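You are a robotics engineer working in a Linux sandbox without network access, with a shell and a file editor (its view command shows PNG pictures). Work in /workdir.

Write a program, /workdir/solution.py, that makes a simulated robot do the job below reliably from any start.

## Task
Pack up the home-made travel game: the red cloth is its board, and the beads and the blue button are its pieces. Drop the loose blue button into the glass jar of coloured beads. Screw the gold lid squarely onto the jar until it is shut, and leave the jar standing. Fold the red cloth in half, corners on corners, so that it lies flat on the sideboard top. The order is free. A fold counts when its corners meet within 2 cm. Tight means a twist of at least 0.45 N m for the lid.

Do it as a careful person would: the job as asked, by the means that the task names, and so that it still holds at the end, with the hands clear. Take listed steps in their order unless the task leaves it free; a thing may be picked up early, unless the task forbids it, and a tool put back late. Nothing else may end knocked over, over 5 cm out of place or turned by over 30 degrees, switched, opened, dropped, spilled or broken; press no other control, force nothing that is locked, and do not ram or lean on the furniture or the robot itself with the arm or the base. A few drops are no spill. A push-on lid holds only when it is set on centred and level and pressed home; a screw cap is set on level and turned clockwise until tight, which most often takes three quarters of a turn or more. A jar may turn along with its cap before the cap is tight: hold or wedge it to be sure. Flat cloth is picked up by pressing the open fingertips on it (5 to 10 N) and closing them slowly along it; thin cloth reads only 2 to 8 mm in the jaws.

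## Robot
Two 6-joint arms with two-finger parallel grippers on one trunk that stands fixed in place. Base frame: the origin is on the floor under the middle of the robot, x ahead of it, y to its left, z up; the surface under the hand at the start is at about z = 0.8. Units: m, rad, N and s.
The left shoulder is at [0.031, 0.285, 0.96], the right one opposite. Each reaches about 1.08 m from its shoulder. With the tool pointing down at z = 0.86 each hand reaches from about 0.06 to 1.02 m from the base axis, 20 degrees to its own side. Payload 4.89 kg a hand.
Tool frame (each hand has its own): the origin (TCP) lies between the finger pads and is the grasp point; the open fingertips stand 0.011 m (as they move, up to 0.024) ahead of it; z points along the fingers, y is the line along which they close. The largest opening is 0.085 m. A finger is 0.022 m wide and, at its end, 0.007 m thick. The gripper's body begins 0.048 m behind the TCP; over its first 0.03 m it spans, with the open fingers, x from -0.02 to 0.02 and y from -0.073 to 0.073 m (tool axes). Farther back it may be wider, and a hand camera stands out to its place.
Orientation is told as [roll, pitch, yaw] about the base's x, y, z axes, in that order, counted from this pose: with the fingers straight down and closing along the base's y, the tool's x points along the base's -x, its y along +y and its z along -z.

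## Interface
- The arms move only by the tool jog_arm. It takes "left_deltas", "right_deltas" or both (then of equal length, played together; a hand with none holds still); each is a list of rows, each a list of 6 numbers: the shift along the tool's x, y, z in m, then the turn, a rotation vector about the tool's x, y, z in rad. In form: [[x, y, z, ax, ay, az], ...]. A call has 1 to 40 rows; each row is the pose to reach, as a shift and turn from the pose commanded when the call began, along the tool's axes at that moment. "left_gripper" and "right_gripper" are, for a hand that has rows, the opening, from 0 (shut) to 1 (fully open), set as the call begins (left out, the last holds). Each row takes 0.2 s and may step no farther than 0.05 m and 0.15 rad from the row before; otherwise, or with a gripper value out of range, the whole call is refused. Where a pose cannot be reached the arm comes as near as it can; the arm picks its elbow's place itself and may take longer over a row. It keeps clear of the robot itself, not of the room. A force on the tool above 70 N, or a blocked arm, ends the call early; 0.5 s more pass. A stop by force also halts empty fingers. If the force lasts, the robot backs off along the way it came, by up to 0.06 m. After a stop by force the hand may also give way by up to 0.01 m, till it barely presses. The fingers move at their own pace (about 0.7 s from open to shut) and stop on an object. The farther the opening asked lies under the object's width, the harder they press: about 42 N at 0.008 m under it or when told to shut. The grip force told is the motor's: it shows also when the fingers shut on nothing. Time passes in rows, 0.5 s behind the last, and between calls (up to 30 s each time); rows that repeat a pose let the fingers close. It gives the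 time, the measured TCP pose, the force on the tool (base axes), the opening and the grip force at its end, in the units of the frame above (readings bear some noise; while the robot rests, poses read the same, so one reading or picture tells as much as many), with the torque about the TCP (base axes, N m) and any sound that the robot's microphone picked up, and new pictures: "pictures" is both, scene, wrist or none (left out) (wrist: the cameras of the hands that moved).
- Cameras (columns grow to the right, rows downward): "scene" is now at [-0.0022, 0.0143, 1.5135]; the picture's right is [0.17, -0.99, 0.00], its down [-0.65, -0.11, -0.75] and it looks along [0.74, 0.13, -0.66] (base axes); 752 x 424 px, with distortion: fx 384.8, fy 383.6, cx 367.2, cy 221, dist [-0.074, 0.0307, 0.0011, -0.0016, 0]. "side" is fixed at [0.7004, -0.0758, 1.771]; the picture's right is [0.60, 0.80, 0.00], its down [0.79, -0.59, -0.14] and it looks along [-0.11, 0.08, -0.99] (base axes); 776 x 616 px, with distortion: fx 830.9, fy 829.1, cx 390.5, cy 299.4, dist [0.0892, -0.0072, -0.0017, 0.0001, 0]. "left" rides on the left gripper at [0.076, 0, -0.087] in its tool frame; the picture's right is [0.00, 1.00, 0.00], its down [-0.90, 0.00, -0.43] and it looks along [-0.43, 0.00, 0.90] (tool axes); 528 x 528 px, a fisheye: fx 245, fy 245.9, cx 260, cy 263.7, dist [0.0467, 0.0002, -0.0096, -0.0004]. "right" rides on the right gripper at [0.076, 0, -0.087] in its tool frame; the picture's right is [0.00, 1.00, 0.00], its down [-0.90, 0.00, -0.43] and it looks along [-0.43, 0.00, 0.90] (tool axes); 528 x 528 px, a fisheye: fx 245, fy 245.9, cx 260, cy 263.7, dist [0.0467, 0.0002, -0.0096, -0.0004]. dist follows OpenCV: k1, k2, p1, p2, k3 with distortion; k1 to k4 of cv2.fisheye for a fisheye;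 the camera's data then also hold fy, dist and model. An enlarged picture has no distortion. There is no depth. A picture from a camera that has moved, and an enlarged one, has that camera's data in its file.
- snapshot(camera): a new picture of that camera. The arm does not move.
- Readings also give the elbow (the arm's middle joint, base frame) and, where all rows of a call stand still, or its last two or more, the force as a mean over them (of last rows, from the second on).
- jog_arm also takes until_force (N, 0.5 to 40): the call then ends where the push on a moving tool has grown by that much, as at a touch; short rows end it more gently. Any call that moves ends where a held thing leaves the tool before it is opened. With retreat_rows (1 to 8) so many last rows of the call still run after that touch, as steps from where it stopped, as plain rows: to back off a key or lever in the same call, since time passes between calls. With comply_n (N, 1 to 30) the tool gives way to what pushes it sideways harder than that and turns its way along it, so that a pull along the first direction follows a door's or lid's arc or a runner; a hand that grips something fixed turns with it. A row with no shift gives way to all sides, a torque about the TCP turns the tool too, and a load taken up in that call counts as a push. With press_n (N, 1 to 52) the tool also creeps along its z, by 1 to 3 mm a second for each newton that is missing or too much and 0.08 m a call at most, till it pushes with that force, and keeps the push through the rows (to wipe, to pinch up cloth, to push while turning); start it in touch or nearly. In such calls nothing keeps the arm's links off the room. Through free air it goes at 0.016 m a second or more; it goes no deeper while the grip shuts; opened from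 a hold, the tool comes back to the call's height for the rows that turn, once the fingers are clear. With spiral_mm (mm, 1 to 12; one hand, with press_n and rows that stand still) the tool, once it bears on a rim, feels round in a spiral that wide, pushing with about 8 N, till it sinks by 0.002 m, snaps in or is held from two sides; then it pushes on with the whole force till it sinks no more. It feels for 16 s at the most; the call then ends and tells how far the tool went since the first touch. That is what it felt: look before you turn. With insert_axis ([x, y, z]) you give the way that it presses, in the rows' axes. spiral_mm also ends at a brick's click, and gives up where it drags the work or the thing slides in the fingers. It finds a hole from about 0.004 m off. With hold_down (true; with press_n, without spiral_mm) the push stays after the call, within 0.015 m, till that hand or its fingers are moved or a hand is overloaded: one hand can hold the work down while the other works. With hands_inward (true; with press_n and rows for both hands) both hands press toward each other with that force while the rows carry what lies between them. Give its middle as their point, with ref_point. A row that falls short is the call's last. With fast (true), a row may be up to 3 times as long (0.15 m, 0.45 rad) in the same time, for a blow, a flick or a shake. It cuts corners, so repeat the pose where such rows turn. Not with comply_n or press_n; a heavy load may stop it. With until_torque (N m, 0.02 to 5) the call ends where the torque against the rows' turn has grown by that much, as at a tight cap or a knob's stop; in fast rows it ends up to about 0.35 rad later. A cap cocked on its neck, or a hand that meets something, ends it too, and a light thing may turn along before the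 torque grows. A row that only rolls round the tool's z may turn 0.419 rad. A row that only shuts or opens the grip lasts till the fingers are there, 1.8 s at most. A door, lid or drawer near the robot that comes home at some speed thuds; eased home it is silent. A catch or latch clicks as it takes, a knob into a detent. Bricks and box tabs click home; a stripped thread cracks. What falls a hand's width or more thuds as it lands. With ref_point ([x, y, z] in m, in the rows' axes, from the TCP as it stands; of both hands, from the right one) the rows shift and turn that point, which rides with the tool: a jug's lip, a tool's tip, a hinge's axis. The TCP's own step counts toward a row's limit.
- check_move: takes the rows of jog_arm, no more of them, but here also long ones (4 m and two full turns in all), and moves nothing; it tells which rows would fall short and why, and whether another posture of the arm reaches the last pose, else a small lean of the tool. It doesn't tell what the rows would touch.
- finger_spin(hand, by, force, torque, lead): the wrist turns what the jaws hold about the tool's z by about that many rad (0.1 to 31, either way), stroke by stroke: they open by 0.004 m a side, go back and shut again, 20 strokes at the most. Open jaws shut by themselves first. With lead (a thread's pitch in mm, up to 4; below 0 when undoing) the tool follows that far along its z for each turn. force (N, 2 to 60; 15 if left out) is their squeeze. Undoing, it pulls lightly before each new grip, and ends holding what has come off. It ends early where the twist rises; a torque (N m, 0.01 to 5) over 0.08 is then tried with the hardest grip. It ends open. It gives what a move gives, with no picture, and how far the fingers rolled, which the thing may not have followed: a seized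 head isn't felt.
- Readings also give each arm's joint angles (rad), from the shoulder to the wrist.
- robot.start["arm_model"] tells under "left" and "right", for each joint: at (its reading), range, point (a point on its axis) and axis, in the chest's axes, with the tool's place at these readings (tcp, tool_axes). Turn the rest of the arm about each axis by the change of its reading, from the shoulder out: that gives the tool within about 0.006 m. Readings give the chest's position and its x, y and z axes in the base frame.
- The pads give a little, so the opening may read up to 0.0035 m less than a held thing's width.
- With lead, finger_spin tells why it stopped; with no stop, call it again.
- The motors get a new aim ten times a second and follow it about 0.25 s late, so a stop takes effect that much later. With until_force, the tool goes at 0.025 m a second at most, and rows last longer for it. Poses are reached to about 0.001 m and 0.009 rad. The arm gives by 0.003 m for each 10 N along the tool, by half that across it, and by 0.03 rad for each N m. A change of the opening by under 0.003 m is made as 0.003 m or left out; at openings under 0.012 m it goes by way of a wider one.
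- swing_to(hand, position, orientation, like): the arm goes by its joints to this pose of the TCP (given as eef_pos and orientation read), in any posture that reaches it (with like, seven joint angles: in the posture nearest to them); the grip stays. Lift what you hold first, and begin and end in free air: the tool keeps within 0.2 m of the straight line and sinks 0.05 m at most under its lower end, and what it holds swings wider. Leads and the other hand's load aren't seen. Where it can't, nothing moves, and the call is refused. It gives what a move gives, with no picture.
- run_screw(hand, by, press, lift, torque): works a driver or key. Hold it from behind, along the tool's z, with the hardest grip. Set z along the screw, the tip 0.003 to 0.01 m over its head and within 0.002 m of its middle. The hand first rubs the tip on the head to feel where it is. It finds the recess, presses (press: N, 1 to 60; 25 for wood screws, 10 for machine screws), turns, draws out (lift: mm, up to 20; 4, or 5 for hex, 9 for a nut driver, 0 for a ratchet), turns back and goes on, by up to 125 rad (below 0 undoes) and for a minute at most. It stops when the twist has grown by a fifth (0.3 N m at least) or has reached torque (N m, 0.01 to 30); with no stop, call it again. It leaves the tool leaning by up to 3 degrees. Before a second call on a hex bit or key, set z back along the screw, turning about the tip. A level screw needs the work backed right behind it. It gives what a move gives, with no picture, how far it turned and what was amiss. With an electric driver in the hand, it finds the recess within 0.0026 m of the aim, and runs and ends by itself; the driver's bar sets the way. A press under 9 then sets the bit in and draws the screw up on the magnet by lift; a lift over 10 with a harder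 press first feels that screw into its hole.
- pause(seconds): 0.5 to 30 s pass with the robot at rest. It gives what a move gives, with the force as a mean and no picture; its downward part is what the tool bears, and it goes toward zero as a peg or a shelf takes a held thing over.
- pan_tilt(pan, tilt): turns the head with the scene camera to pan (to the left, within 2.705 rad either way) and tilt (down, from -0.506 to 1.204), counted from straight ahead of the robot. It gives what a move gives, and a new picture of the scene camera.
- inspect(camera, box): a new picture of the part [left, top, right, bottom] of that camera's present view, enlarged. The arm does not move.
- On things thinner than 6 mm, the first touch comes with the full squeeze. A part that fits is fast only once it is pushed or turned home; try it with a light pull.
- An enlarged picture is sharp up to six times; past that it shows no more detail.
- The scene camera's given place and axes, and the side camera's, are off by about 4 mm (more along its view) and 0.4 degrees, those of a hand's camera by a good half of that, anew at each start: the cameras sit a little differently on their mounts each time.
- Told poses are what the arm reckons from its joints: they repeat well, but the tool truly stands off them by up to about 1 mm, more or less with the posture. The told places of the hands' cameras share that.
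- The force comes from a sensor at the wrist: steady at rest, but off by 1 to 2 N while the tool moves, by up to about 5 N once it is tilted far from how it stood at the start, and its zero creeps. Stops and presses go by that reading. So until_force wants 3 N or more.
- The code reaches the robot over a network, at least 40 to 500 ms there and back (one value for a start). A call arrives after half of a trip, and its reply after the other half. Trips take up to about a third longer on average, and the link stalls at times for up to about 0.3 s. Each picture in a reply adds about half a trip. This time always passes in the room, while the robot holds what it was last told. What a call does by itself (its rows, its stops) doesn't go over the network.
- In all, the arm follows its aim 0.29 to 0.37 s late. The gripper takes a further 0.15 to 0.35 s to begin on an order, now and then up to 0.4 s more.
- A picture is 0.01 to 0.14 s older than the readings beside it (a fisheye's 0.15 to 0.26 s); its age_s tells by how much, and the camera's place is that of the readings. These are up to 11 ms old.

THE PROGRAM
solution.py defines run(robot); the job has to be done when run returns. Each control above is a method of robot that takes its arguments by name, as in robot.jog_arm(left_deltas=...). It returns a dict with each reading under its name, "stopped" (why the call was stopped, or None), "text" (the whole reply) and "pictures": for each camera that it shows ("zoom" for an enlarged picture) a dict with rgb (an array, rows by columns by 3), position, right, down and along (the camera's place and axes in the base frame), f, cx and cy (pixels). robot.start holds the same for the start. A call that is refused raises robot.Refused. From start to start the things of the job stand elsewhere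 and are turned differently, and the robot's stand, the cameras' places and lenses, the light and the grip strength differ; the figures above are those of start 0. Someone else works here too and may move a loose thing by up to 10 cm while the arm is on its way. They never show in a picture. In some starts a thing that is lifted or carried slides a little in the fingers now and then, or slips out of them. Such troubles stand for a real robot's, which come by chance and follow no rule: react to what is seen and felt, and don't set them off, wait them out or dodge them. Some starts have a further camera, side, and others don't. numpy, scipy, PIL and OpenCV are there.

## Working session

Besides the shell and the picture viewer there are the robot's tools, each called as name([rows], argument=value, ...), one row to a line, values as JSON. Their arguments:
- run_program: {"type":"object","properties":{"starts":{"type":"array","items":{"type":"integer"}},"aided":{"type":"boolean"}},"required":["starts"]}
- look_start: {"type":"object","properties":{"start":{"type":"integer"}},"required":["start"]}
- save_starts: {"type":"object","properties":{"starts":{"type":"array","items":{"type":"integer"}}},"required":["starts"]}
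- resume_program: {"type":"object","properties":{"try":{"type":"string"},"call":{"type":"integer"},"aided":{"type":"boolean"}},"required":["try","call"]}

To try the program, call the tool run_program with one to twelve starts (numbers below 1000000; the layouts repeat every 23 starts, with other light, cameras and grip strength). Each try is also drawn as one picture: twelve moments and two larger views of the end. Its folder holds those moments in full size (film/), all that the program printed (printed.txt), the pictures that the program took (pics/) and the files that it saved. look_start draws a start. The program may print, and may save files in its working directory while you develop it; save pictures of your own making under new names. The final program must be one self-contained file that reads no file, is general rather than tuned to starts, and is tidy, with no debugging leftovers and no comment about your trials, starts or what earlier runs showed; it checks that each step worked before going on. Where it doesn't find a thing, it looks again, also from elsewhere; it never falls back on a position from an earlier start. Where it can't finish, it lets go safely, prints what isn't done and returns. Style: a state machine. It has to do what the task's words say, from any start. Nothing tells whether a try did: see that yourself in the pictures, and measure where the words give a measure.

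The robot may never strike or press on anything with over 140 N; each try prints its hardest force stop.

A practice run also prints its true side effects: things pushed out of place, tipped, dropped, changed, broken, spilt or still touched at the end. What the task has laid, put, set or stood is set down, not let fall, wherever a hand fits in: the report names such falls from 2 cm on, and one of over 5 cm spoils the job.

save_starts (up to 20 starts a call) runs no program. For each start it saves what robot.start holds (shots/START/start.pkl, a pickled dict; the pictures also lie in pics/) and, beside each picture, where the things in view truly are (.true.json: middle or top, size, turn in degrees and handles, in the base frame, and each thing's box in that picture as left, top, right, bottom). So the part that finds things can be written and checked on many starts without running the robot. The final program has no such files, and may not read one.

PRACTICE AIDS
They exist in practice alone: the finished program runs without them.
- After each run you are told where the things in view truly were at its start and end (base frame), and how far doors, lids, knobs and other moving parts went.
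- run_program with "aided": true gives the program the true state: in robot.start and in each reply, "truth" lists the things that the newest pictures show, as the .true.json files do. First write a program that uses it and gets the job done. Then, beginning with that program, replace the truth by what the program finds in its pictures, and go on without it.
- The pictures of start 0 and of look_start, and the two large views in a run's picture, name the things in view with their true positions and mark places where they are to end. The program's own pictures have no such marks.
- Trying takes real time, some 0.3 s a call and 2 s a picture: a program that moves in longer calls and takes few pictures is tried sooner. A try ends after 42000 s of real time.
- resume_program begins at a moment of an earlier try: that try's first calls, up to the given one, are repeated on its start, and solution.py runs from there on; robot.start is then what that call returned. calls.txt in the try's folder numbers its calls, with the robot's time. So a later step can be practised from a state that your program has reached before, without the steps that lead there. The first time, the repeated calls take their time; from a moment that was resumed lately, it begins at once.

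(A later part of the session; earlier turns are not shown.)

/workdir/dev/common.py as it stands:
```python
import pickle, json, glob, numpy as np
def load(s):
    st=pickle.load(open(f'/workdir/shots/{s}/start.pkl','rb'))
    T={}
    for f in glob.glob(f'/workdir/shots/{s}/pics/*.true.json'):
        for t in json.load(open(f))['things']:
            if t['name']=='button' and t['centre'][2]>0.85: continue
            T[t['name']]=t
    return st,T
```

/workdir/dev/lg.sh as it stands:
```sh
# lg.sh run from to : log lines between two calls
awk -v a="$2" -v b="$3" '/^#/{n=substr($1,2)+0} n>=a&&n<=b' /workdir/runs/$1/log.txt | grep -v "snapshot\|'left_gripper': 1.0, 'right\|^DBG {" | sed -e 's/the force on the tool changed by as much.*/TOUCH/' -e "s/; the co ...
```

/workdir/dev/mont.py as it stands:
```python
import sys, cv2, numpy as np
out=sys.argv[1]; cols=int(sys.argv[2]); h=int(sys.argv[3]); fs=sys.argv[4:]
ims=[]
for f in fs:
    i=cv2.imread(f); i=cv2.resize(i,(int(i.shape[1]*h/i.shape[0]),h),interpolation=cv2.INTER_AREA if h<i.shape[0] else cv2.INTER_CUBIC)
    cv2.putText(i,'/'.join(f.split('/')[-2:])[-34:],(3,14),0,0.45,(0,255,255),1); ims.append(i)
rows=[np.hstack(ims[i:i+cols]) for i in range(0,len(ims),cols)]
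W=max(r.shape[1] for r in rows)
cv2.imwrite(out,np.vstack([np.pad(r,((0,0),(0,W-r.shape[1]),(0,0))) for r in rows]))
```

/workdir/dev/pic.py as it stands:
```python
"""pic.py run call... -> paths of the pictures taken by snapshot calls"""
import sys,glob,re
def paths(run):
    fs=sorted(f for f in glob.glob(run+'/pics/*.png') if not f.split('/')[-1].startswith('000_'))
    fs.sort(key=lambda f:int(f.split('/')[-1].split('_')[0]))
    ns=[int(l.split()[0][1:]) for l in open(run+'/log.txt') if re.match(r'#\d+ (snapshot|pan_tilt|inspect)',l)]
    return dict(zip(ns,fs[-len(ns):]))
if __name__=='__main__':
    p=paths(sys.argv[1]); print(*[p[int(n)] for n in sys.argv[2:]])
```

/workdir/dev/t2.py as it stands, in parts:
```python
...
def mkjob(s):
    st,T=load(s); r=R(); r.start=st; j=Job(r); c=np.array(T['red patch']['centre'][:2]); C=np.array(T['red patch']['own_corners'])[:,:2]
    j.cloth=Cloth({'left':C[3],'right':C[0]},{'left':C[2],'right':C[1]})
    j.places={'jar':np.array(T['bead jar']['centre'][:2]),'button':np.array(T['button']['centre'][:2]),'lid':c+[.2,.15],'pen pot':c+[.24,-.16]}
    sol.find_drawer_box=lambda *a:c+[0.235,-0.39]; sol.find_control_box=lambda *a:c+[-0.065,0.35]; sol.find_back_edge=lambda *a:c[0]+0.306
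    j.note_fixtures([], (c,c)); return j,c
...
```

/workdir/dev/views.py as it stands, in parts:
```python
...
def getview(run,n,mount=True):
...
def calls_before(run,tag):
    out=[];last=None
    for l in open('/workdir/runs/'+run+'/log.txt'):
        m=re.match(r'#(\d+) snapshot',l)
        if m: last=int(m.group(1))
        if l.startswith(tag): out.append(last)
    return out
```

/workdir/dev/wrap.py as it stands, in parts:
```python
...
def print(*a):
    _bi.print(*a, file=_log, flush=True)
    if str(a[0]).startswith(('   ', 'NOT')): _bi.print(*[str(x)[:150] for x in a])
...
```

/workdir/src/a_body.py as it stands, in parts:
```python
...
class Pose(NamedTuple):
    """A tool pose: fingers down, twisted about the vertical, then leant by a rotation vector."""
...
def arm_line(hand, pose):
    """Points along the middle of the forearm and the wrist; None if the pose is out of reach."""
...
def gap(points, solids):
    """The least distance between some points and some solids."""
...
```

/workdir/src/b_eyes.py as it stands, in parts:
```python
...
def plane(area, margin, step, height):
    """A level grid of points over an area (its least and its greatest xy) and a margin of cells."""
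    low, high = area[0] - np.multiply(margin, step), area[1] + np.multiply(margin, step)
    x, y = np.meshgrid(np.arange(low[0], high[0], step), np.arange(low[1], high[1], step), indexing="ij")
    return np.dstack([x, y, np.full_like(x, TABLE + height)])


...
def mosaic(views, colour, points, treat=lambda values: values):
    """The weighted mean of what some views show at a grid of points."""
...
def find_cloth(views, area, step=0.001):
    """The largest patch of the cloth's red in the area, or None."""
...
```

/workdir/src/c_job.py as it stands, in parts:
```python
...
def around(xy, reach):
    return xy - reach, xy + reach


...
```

View /tmp/m.png

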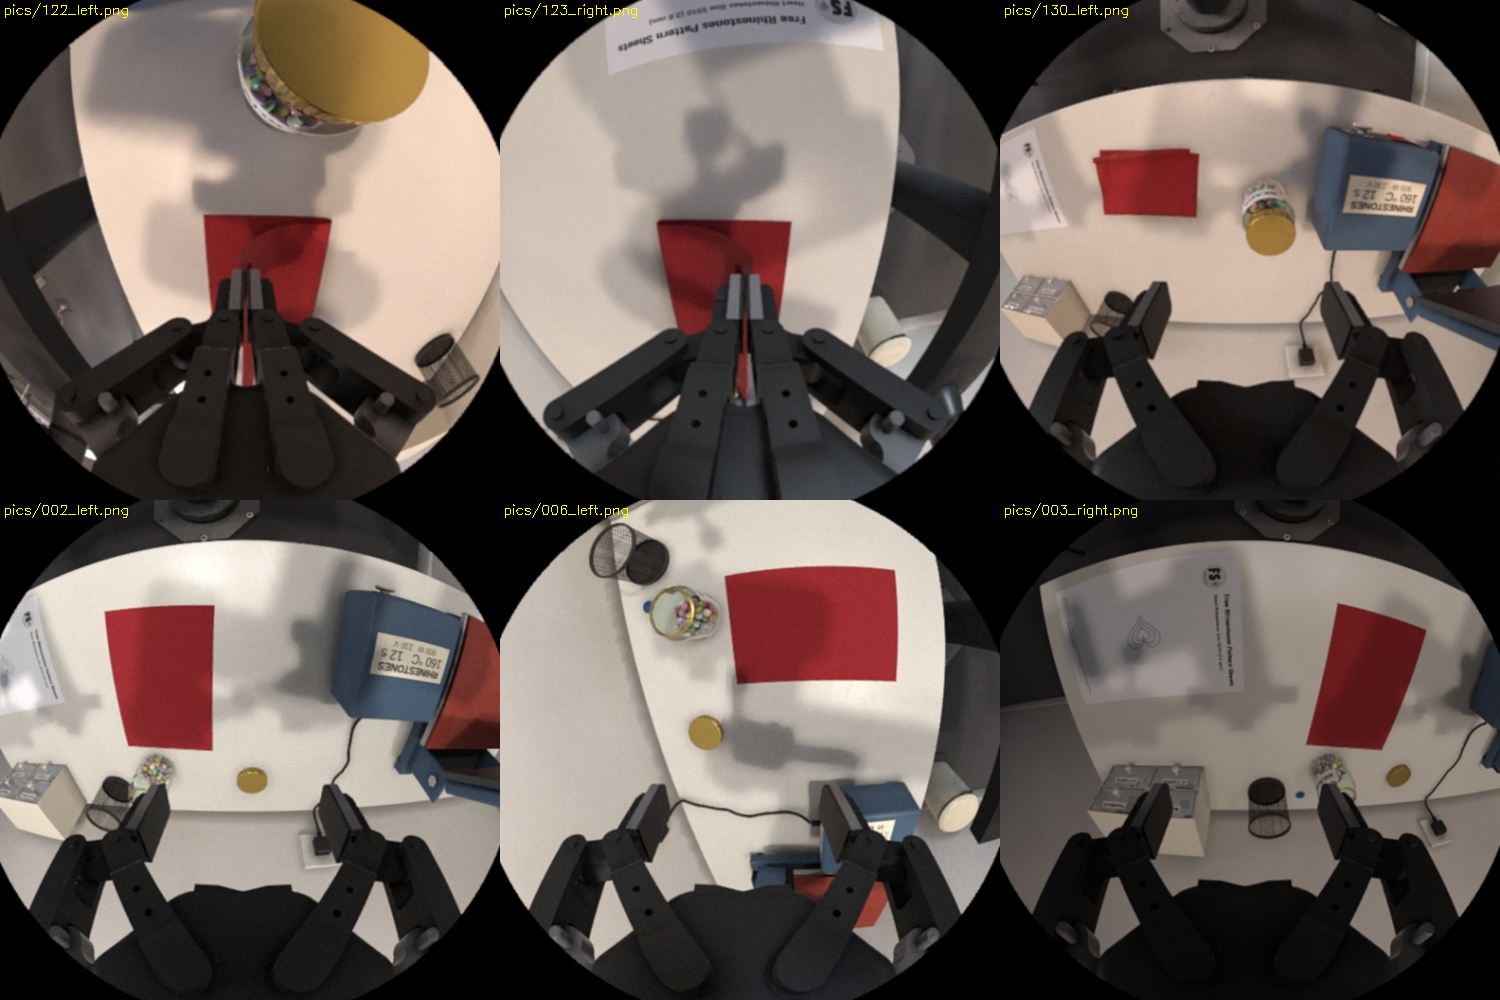

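View /workdir/runs/014_start9/film/05_146s.png

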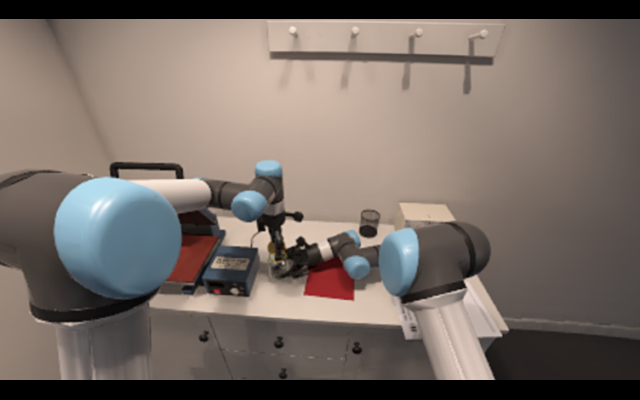

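```bash
cd /workdir/dev && python3 - <<'E'
from t2 import *
st,T=load(9); c=np.array(T['red patch']['centre'])
for k in ('press platen','heat press'): print(T.get(k))
print(st['arm_model']['left'])
j,c=mkjob(9)
for p,tw in (([0.7688,0.2071,0.8608],0.894),([0.7681,0.2055,0.8188],.89),([0.8706,0.13,0.8209],-.145),([0.638,0.1717,0.9208],2)):
    a=arm_line('left',Pose(np.array(p),tw)); print(a[[0,6,8,9,10,11,12]].tolist().__repr__()[:0], a[[0,6,8,10,11,12]].ravel(), gap(a,j.fixtures['press'])-0.055)
E
ls /workdir/runs/014_start9/; python3 mont.py /tmp/m.png 2 440 ../shots/9/pics/*scene.png ../shots/3/pics/*scene.png ../runs/014_start3/film/09*.png ../runs/014_start0/film/03*.png
```

```text
{'name': 'press platen', 'centre': [0.687, 0.57, 1.048], 'handles': [[0.673, 0.57, 1.205]], 'moves': 'turns', 'axis': [0.0, 1.0, 0.0], 'pivot': [0.785, 0.57, 0.91], 'now': 55.0, 'shut_open': [0.0, 55.0], 'box': [326, 299, 546, 454]}
None
{'at': [0.0548, -0.09564, 0.0, 1.46014, 1.36432, 1.57097, 0.05498], 'range': [[-2.96706, 2.96706], [-1.65806, 1.95477], [0.0, 0.0], [0.03491, 2.86234], [-1.15192, 4.76475], [-2.96706, 2.96706], [-3.05433, 3.05433]], 'point': [[0.06, 0.42, 0.0], [0.0524, 0.2822, 0.0], [0.0524, 0.2822, 0.0], [0.0191, 0.4152, 0.4231], [0.4022, 0.3942, 0.5034], [0.3952, 0.2674, 0.5034], [0.4951, 0.262, 0.4034]], 'axis': [[0.0, 0.0, -1.0], [0.0548, 0.9985, 0.0], [0.0, 0.0, 0.0], [0.0548, 0.9985, 0.0], [-0.0548, -0.9985, 0.0], [0.9985, -0.0548, -0.0001], [0.0001, -0.0002, 1.0]], 'slides': [False, False, False, False, False, False, False], 'tcp': [0.495, 0.262, 0.2613], 'tool_axes': [[-1.0, -0.0002, 0.0001], [-0.0002, 1.0, 0.0002], [-0.0001, 0.0002, -1.0]]}
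 [0.337 0.387 1.28  0.527 0.364 1.184 0.59  0.356 1.151 0.653 0.349 1.119 0.685 0.345 1.103 0.67  0.219 1.103] 0.008831931648409723
 [0.353 0.384 1.266 0.534 0.362 1.154 0.594 0.355 1.117 0.654 0.347 1.08  0.684 0.344 1.061 0.669 0.218 1.061] 0.010286484487362822
 [0.426 0.348 1.164 0.628 0.307 1.109 0.696 0.294 1.091 0.763 0.281 1.072 0.797 0.274 1.063 0.773 0.149 1.063] 0.05025031943094401
 [0.228 0.386 1.349 0.412 0.348 1.248 0.473 0.335 1.214 0.535 0.323 1.18  0.566 0.316 1.163 0.54  0.192 1.163] 0.053151594166866
calls.txt
film
film.png
log.txt
pics
printed.txt
solution.py
state109.pkl
state12.pkl
state159.pkl
state186.pkl
state205.pkl
state224.pkl
state24.pkl
state243.pkl
state262.pkl
state281.pkl
state307.pkl
state319.pkl
state49.pkl
state82.pkl
state97.pkl
```

View /tmp/m.png

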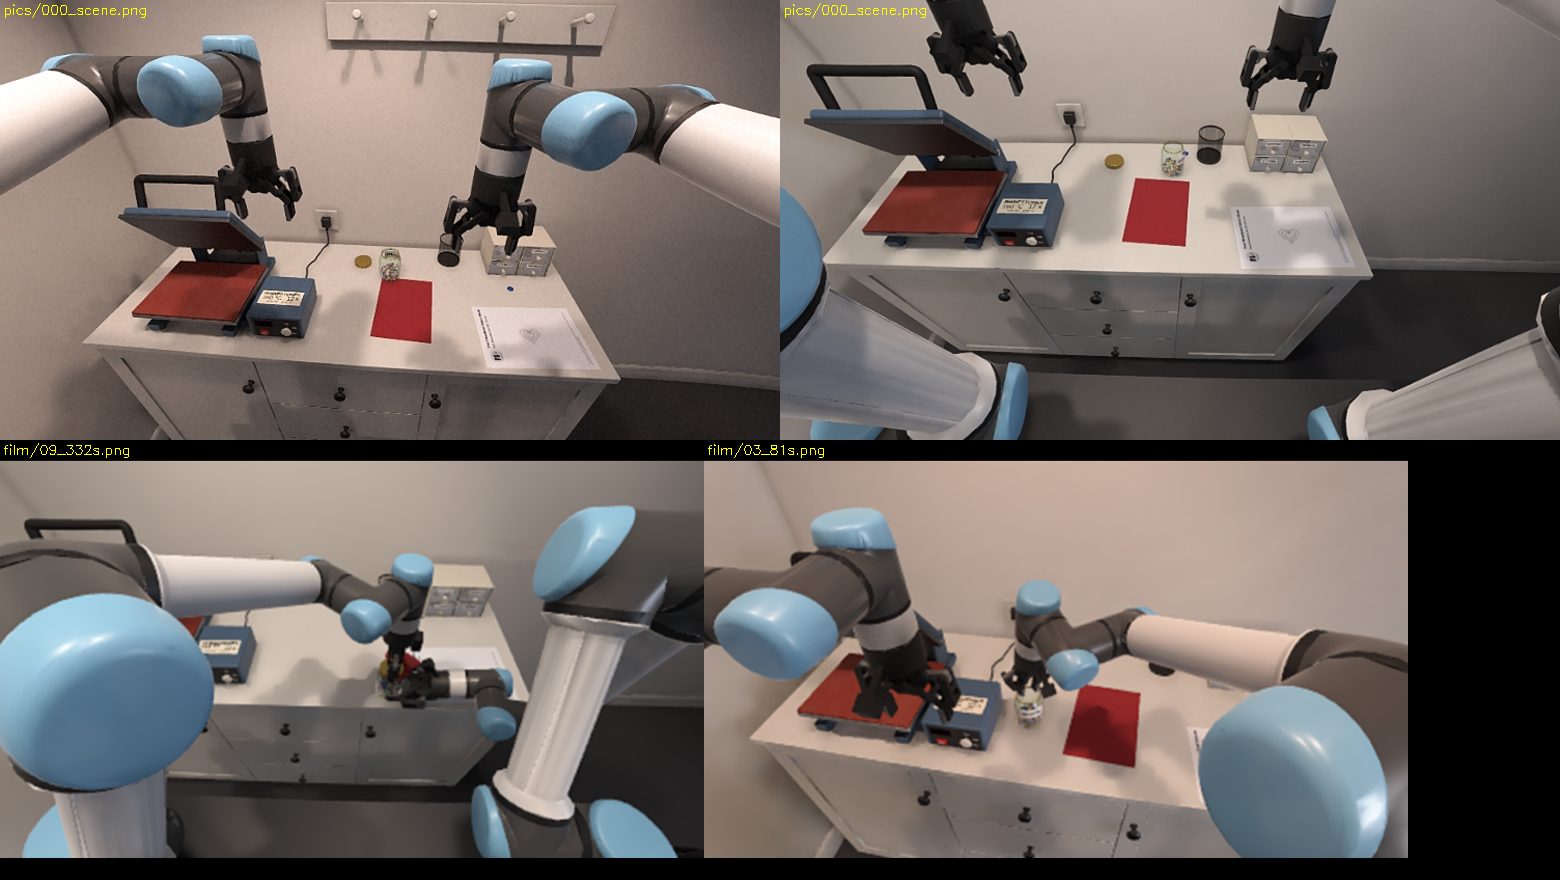

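```bash
cd /workdir && sh dev/lg.sh 014_start3 17 60 c | cut -c1-170 | grep -v 'until_force: 8'; sh dev/lg.sh 014_start3 129 168 | grep -v 'l n2  p' | cut -c1-170; python3 dev/mont.py /tmp/m.png 3 330 runs/014_start3/film/0[1-6]*.png
```

```text
  TRUE   (red patch,[[0.489,-0.046,0.8],[0.739,-0.064,0.8],[0.751,0.106,0.8],[0.501,0.123,0.8]],0.801) 
#19 32.2 r n1 g: 0.0 p[0.7873,-0.0094,0.914] o[-0.002,-0.197,0.307] F[0.2,-0.2,-0.2] T0.03 w0.0533 g34.5 
#20 37.0 r n20  p[0.5927,0.2204,0.9244] o[-0.005,-0.199,0.307] F[0.6,-1.4,2.4] T-0.01 w0.0539 g34.9 
#21 38.2 r n8 until_force: 4 p[0.5925,0.2204,0.9244] o[-0.003,-0.201,0.307] F[0.9,-0.8,0.7] T-0.02 w0.0539 g35.2 STOP stopped in row 3 (right hand): TOUCH
#22 39.6 r n1 g: 1.0 p[0.5925,0.2203,0.9244] o[-0.001,-0.2,0.307] F[0.3,0.2,-0.7] T0.01 w0.0853 g0.0 
#23 41.4 r n5  p[0.5814,0.2171,0.9834] o[-0.001,-0.2,0.307] F[0.0,0.3,-1.2] T-0.03 w0.0853 g0.0 
  TRUE   (red patch,[[0.58,-0.043,0.8],[0.679,0.186,0.8],[0.523,0.254,0.8],[0.424,0.024,0.8]],0.801) 
    the jar is 1.6 cm from where it was
41 s: recover
#25 42.5 r n1 g: 1.0 p[0.5814,0.2171,0.9831] o[-0.003,-0.2,0.307] F[-0.1,0.5,-0.9] T-0.04 w0.0853 g0.0 
#26 43.5 r n1  p[0.5783,0.216,0.9999] o[-0.001,-0.2,0.307] F[-0.1,-0.2,-0.8] T-0.02 w0.0853 g0.0 
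44 s: survey
  TRUE   (red patch,[[0.58,-0.043,0.8],[0.679,0.186,0.8],[0.523,0.254,0.8],[0.424,0.024,0.8]],0.801) 
58 s: choose
58 s: bring_jar
#39 64.8 r n15  p[0.3306,-0.2802,1.1003] o[0.001,0.004,0.0] F[0.3,-0.7,0.1] T-0.01 w0.0853 g0.1 
#40 68.1 l n13 g: 1.0 p[0.5827,0.2109,1.0125] o[-0.002,-0.196,-0.171] F[0.1,-0.2,0.0] T0.0 w0.0853 g0.0 
  TRUE   (red patch,[[0.58,-0.043,0.8],[0.679,0.186,0.8],[0.523,0.254,0.8],[0.424,0.024,0.8]],0.801) 
  TRUE   (red patch,[[0.58,-0.043,0.8],[0.679,0.186,0.8],[0.523,0.254,0.8],[0.424,0.024,0.8]],0.801) 
#45 76.9 l n1 g: 0.0 p[0.6032,0.2067,0.9147] o[0.0,-0.204,-0.171] F[0.0,0.1,1.2] T0.0 w0.0542 g34.5 
#46 82.3 l n23  p[0.4591,-0.1063,0.9234] o[0.0,-0.202,-0.171] F[0.0,0.7,-2.8] T-0.03 w0.0542 g35.1 
#47 84.2 l n8 until_force: 4 p[0.459,-0.1069,0.9146] o[0.0,-0.202,-0.171] F[-0.1,0.4,-1.4] T0.01 w0.0542 g34.8 STOP stopped in row 7 (left hand): TOUCH
#48 85.8 l n1 g: 1.0 p[0.4589,-0.1069,0.9146] o[0.0,-0.202,-0.171] F[-0.2,0.6,0.3] T0.0 w0.0849 g0.0 
#49 87.4 l n4  p[0.4468,-0.1053,0.9731] o[0.0,-0.202,-0.171] F[0.1,0.2,-0.7] T-0.01 w0.0849 g0.0 
  TRUE   (red patch,[[0.58,-0.043,0.8],[0.679,0.186,0.8],[0.523,0.254,0.8],[0.424,0.024,0.8]],0.801)
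87 s: choose
87 s: pick_button
87 s: draw_button_out
#51 91.3 l n14  p[0.3298,0.2802,1.1012] o[-0.002,-0.002,-0.002] F[0.0,-0.3,-0.1] T-0.01 w0.0849 g0.0 
#52 97.1 r n19 g: 0.0 p[0.8297,-0.0108,0.9141] o[0.201,-0.569,-1.061] F[1.5,1.8,-0.5] T-0.21 w0.0 g28.3 
  TRUE   (red patch,[[0.58,-0.043,0.8],[0.679,0.186,0.8],[0.523,0.254,0.8],[0.424,0.024,0.8]],0.801) 
#54 101.9 r n10 until_force: 6 p[0.8743,-0.0464,0.8359] o[0.199,-0.569,-1.059] F[1.7,1.9,-1.0] T-0.2 w0.0 g27.9 
#55 103.6 r n5 until_force: 3 p[0.8741,-0.0463,0.8297] o[0.199,-0.571,-1.059] F[1.5,1.4,0.8] T-0.16 w0.0 g28.0 STOP stopped in row 5 (right hand): TOUCH
#56 108.5 r n21  p[0.8033,0.0627,0.8482] o[0.199,-0.569,-1.059] F[1.6,1.7,-0.5] T-0.21 w0.0 g28.1 
#57 111.3 r n12  p[0.7998,0.0593,1.0] o[0.016,-0.042,-0.997] F[0.4,-0.4,-0.4] T0.0 w0.0 g27.6 
  EX [right hand out of reach,approached as far as the arm can: row 10 (row 10: joint 3 at its end (1 is at the shoulder); short by 0.006 m and 0.035 rad)]
  TRUE   (red patch,[[0.58,-0.043,0.8],[0.679,0.186,0.8],[0.523,0.254,0.8],[0.424,0.024,0.8]],0.801) 
111 s: pick_button
#59 116.0 r n18  p[0.3293,-0.2793,1.1006] o[0.0,0.003,-0.004] F[0.5,0.0,0.1] T-0.01 w0.0 g28.5 
#60 121.0 l n18 g: 0.424 p[0.8062,0.0545,0.9249] o[0.0,0.003,-0.253] F[0.1,-0.2,0.6] T0.01 w0.036 g0.0 
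  TRUE (button,[0.468,-0.095,0.835],14) (bead jar,[0.461,-0.106,0.854],0)  (lid,[0.817,0.185,0.807],0)
#130 294.8 l n5 until_force: 8 p[0.8171,0.1852,0.8219] o[-0.004,-0.002,-0.098] F[0.4,-0.2,0.6] T0.0 w0.0853 g0.0 
#131 297.0 l n1 g: 0.0 p[0.8178,0.1872,0.8214] o[0.002,-0.002,-0.094] F[0.1,5.9,0.5] T-0.01 w0.0617 g35.0 
297 s: seat_lid
#132 306.2 l n35  p[0.4572,-0.1063,0.9416] o[0.005,0.003,1.477] F[-6.3,0.0,0.9] T-0.02 w0.0611 g33.5 
  TRUE (button,[0.467,-0.094,0.834],9) (bead jar,[0.461,-0.106,0.854],0)  (lid,[0.458,-0.108,0.933],5)
DBG overhang 0.02 0.0020000000000000018
#134 308.8 l n11 until_force: 3 p[0.4576,-0.107,0.9268] o[0.0,0.005,1.478] F[-3.4,0.1,1.4] T-0.04 w0.0611 g33.6 STOP stopped in row 10 (left hand): TOUCH
#135 315.1 l n3 press_n: 8,spiral_mm: 6 p[0.4568,-0.1058,0.9188] o[-0.011,-0.007,1.461] F[-4.4,0.9,1.9] T0.02 w0.0605 g32.6 STOP stopped in row 3 (left hand): it sank and
  EX [the left tool went since the first touch: [-0.0021,0.0014,-0.0072]]
  TRUE (button,[0.465,-0.094,0.834],9) (bead jar,[0.459,-0.106,0.854],1)  (lid,[0.457,-0.108,0.911],8)
DBG overhang 0 0.0034999999999999996
315 s: screw_lid
#137 317.2 l n1 g: 0.824 p[0.4563,-0.1056,0.9189] o[-0.007,-0.006,1.463] F[0.5,0.1,0.0] T0.0 w0.0704 g0.1 
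#138 318.2 l n1  p[0.4633,-0.1066,0.919] o[-0.009,0.004,1.48] F[0.3,-0.2,0.0] T-0.01 w0.0704 g0.1 
#139 319.2 l n1 until_force: 6 p[0.4614,-0.1062,0.9205] o[0.0,-0.005,1.48] F[0.1,0.0,-0.1] T-0.01 w0.0704 g0.0 
#140 321.5 l n1 g: 0.0 p[0.4607,-0.1059,0.9205] o[0.004,-0.005,1.48] F[-2.3,0.4,0.5] T0.0 w0.0601 g34.5 
#141 324.0 l n9 press_n: 6,until_torque: 0.25 p[0.4607,-0.1063,0.9186] o[0.006,0.009,0.684] F[-2.4,0.3,6.9] T0.03 w0.0601 g34.9 
#142 326.6 l n9 press_n: 6,until_torque: 0.25 p[0.4606,-0.1063,0.9186] o[0.005,0.007,-0.118] F[-1.0,0.9,4.4] T0.03 w0.0601 g34.0 
#143 329.2 l n9 press_n: 6,until_torque: 0.25 p[0.4625,-0.1064,0.9182] o[0.003,0.011,-0.92] F[5.2,3.3,7.9] T-0.04 w0.0601 g34.9 
#144 331.7 l n9 press_n: 6,until_torque: 0.25 p[0.4607,-0.106,0.9168] o[0.0,0.009,-1.716] F[-1.5,-0.1,4.1] T0.06 w0.0601 g34.4 
#145 334.3 l n9 press_n: 6,until_torque: 0.25 p[0.4606,-0.1065,0.9161] o[0.005,0.009,-2.522] F[-2.6,0.7,6.6] T0.07 w0.0601 g33.9 
#146 336.6 l n1 g: 0.824 p[0.4601,-0.106,0.916] o[0.009,0.011,-2.52] F[0.5,0.4,0.3] T0.0 w0.0701 g0.0 
#147 343.3 l n30  p[0.4621,-0.1062,0.9136] o[0.019,-0.002,1.482] F[0.4,0.2,0.2] T-0.01 w0.0701 g0.1 
#148 344.3 l n1 until_force: 6 p[0.461,-0.1055,0.9165] o[0.002,-0.003,1.482] F[0.7,-0.1,-0.2] T-0.01 w0.0701 g0.1 
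#149 346.4 l n1 g: 0.0 p[0.4597,-0.1054,0.9164] o[0.004,-0.003,1.482] F[-1.6,0.3,0.0] T-0.01 w0.0601 g34.7 
#150 349.0 l n9 press_n: 6,until_torque: 0.25 p[0.4605,-0.1059,0.9158] o[-0.002,-0.004,0.68] F[-1.5,0.6,4.2] T0.06 w0.0605 g32.5 
#151 351.6 l n9 press_n: 6,until_torque: 0.25 p[0.4602,-0.106,0.9154] o[-0.002,-0.001,-0.12] F[-1.6,-0.6,6.4] T0.06 w0.0605 g32.7 
#152 354.1 l n9 press_n: 6,until_torque: 0.25 p[0.4601,-0.106,0.9146] o[0.002,-0.005,-0.916] F[-1.7,1.3,6.4] T0.06 w0.0605 g32.1 
#153 356.7 l n9 press_n: 6,until_torque: 0.25 p[0.4602,-0.1061,0.9141] o[0.004,0.0,-1.719] F[-1.5,0.4,4.2] T0.06 w0.0605 g32.7 
#154 358.2 l n9 press_n: 6,until_torque: 0.25 p[0.4603,-0.1061,0.9138] o[0.005,0.002,-1.988] F[-1.2,2.5,1.1] T-0.45 w0.0605 g32.4 STOP stopped in row 5 (left hand): the t
358 s: tighten_lid
    twist 0.68 N m,drawn down by 6.6 mm
#162 368.2 l n1 g: 0.824 p[0.4597,-0.1083,0.9142] o[0.014,-0.007,-2.124] F[0.6,0.2,0.1] T-0.02 w0.0704 g0.0 
#163 369.8 l n4  p[0.4609,-0.1068,0.974] o[0.007,0.0,-2.149] F[0.3,-0.1,-0.6] T-0.02 w0.0704 g0.1 
  TRUE (button,[0.465,-0.095,0.834],9) (bead jar,[0.46,-0.107,0.854],0)  (lid,[0.46,-0.107,0.904],0)
#165 374.6 l n19  p[0.3292,0.2795,1.1] o[0.0,0.007,0.002] F[1.2,-0.5,0.4] T-0.02 w0.0704 g0.2 
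#166 376.0 r n1 g: 1.0 p[0.4594,-0.1145,0.8357] o[0.021,1.34,-1.679] F[-6.3,-2.9,-3.5] T-0.75 w0.0849 g0.0 
#167 378.9 r n11  p[0.4465,-0.1918,0.9999] o[0.012,1.323,-1.692] F[-6.9,-2.2,-4.5] T-0.85 w0.0849 g0.0 
379 s: choose
379 s: pinch_cloth
#168 387.4 l n40 g: 0.224,g: 0.224 p[0.7115,0.3409,1.0126] o[-0.002,-0.045,-1.008] F[0.1,0.5,0.2] T0.0 w0.0189 g0.0 
#168 387.4 r n40 g: 0.224,g: 0.224 p[0.7621,0.1589,0.9996] o[-0.009,-0.19,1.595] F[-1.2,-1.0,-0.8] T-0.03 w0.0195 g0.1 
  EX [right hand out of reach,approached as far as the arm can: row 34 (row 34: joint 3 at its end (1 is at the shoulder); short by 0.003 m and 0.017 rad),the left forear
    a move was refused: row 1 steps farther than a row can; nothing moved
387 s: recover
387 s: survey
```

View /tmp/m.png

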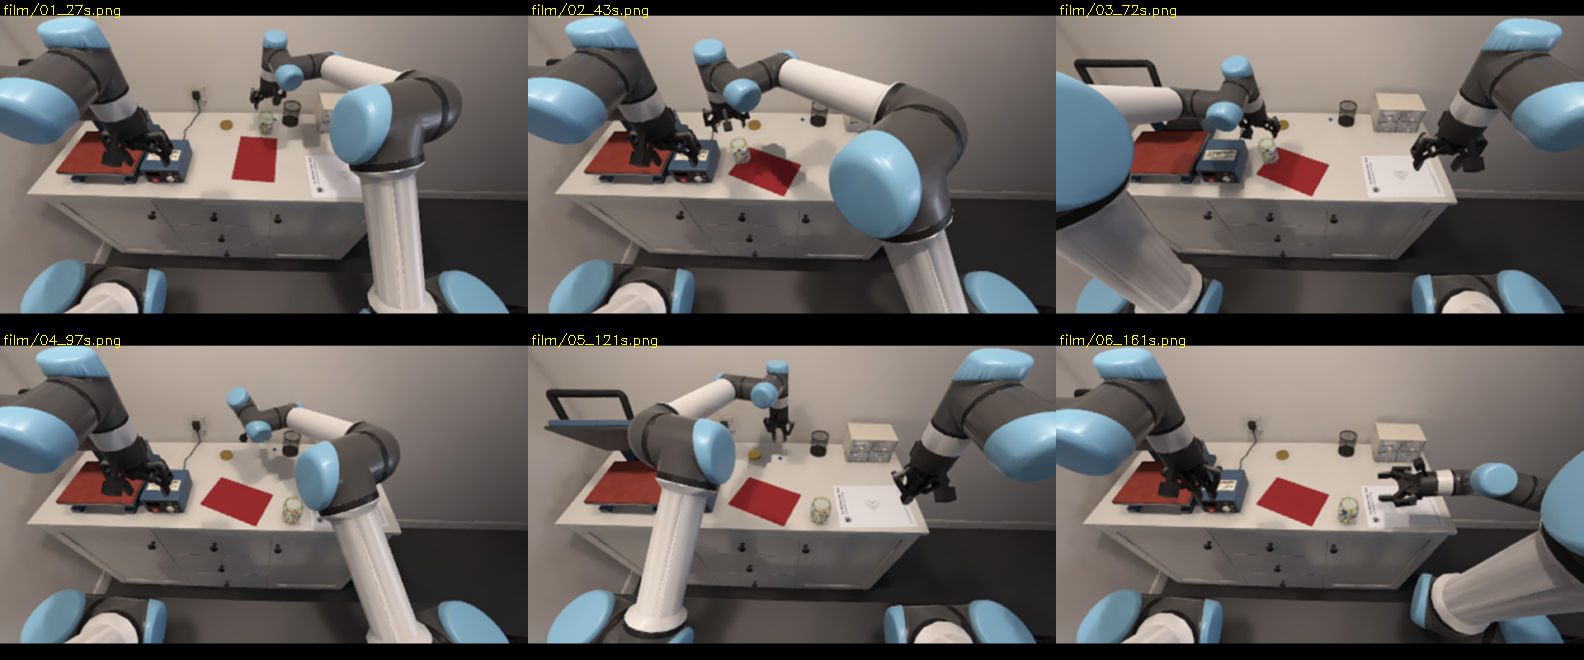

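```bash
cd /workdir/dev && cat > t3.py <<'E'
from views import *
ims=[]
for r in ('014_start0','014_start5','014_start9','014_start10','014_start18'):
    n=calls_before(r,'    the cloth is not')[0]; vs=[getview(r,n-1),getview(r,n)]
    c=np.mean(vs[0].truth['red patch'][0],0)[:2]+[0.08,0]; P=plane(around(c,0.15),0,0.001,0.001); red=mosaic(vs,'red',P)
    print(r,(red>.11).sum()*1e-6/.0425,np.median(red[red>.11]),vs[0].truth['red patch'], [find_cloth([v],around(c,.25)) for v in vs])
    im=np.clip(red*500+50,0,255).astype(np.uint8)[:300,:300]; im=cv2.merge([im]*3)
    for p in vs[0].truth['red patch'][0]:
        i,j=(np.array(p[:2])-P[0,0,:2])*1e3; cv2.circle(im,(int(j),int(i)),2,(0,0,255),-1)
    ims.append(im)
cv2.imwrite('/tmp/m.png',np.hstack(ims))
E
python3 t3.py
```

```text
014_start0 0.2868 0.34266448020935064 ([[0.501, -0.095, 0.8], [0.544, -0.1, 0.869], [0.554, 0.068, 0.871], [0.515, 0.074, 0.8]], 0.88) [None, None]
014_start5 0.2676470588235294 0.3645767271518707 ([[0.601, -0.096, 0.8], [0.644, -0.098, 0.869], [0.656, 0.069, 0.869], [0.615, 0.073, 0.8]], 0.879) [None, None]
014_start9 0.28927058823529406 0.36079922318458557 ([[0.553, -0.096, 0.8], [0.596, -0.099, 0.87], [0.607, 0.069, 0.87], [0.565, 0.074, 0.8]], 0.879) [None, None]
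014_start10 0.2778117647058823 0.3598327934741974 ([[0.6, -0.145, 0.8], [0.645, -0.148, 0.869], [0.655, 0.019, 0.871], [0.613, 0.024, 0.8]], 0.88) [None, None]
014_start18 0.28277647058823524 0.34118713438510895 ([[0.504, -0.095, 0.8], [0.546, -0.098, 0.87], [0.552, 0.07, 0.871], [0.516, 0.074, 0.8]], 0.879) [None, None]
```

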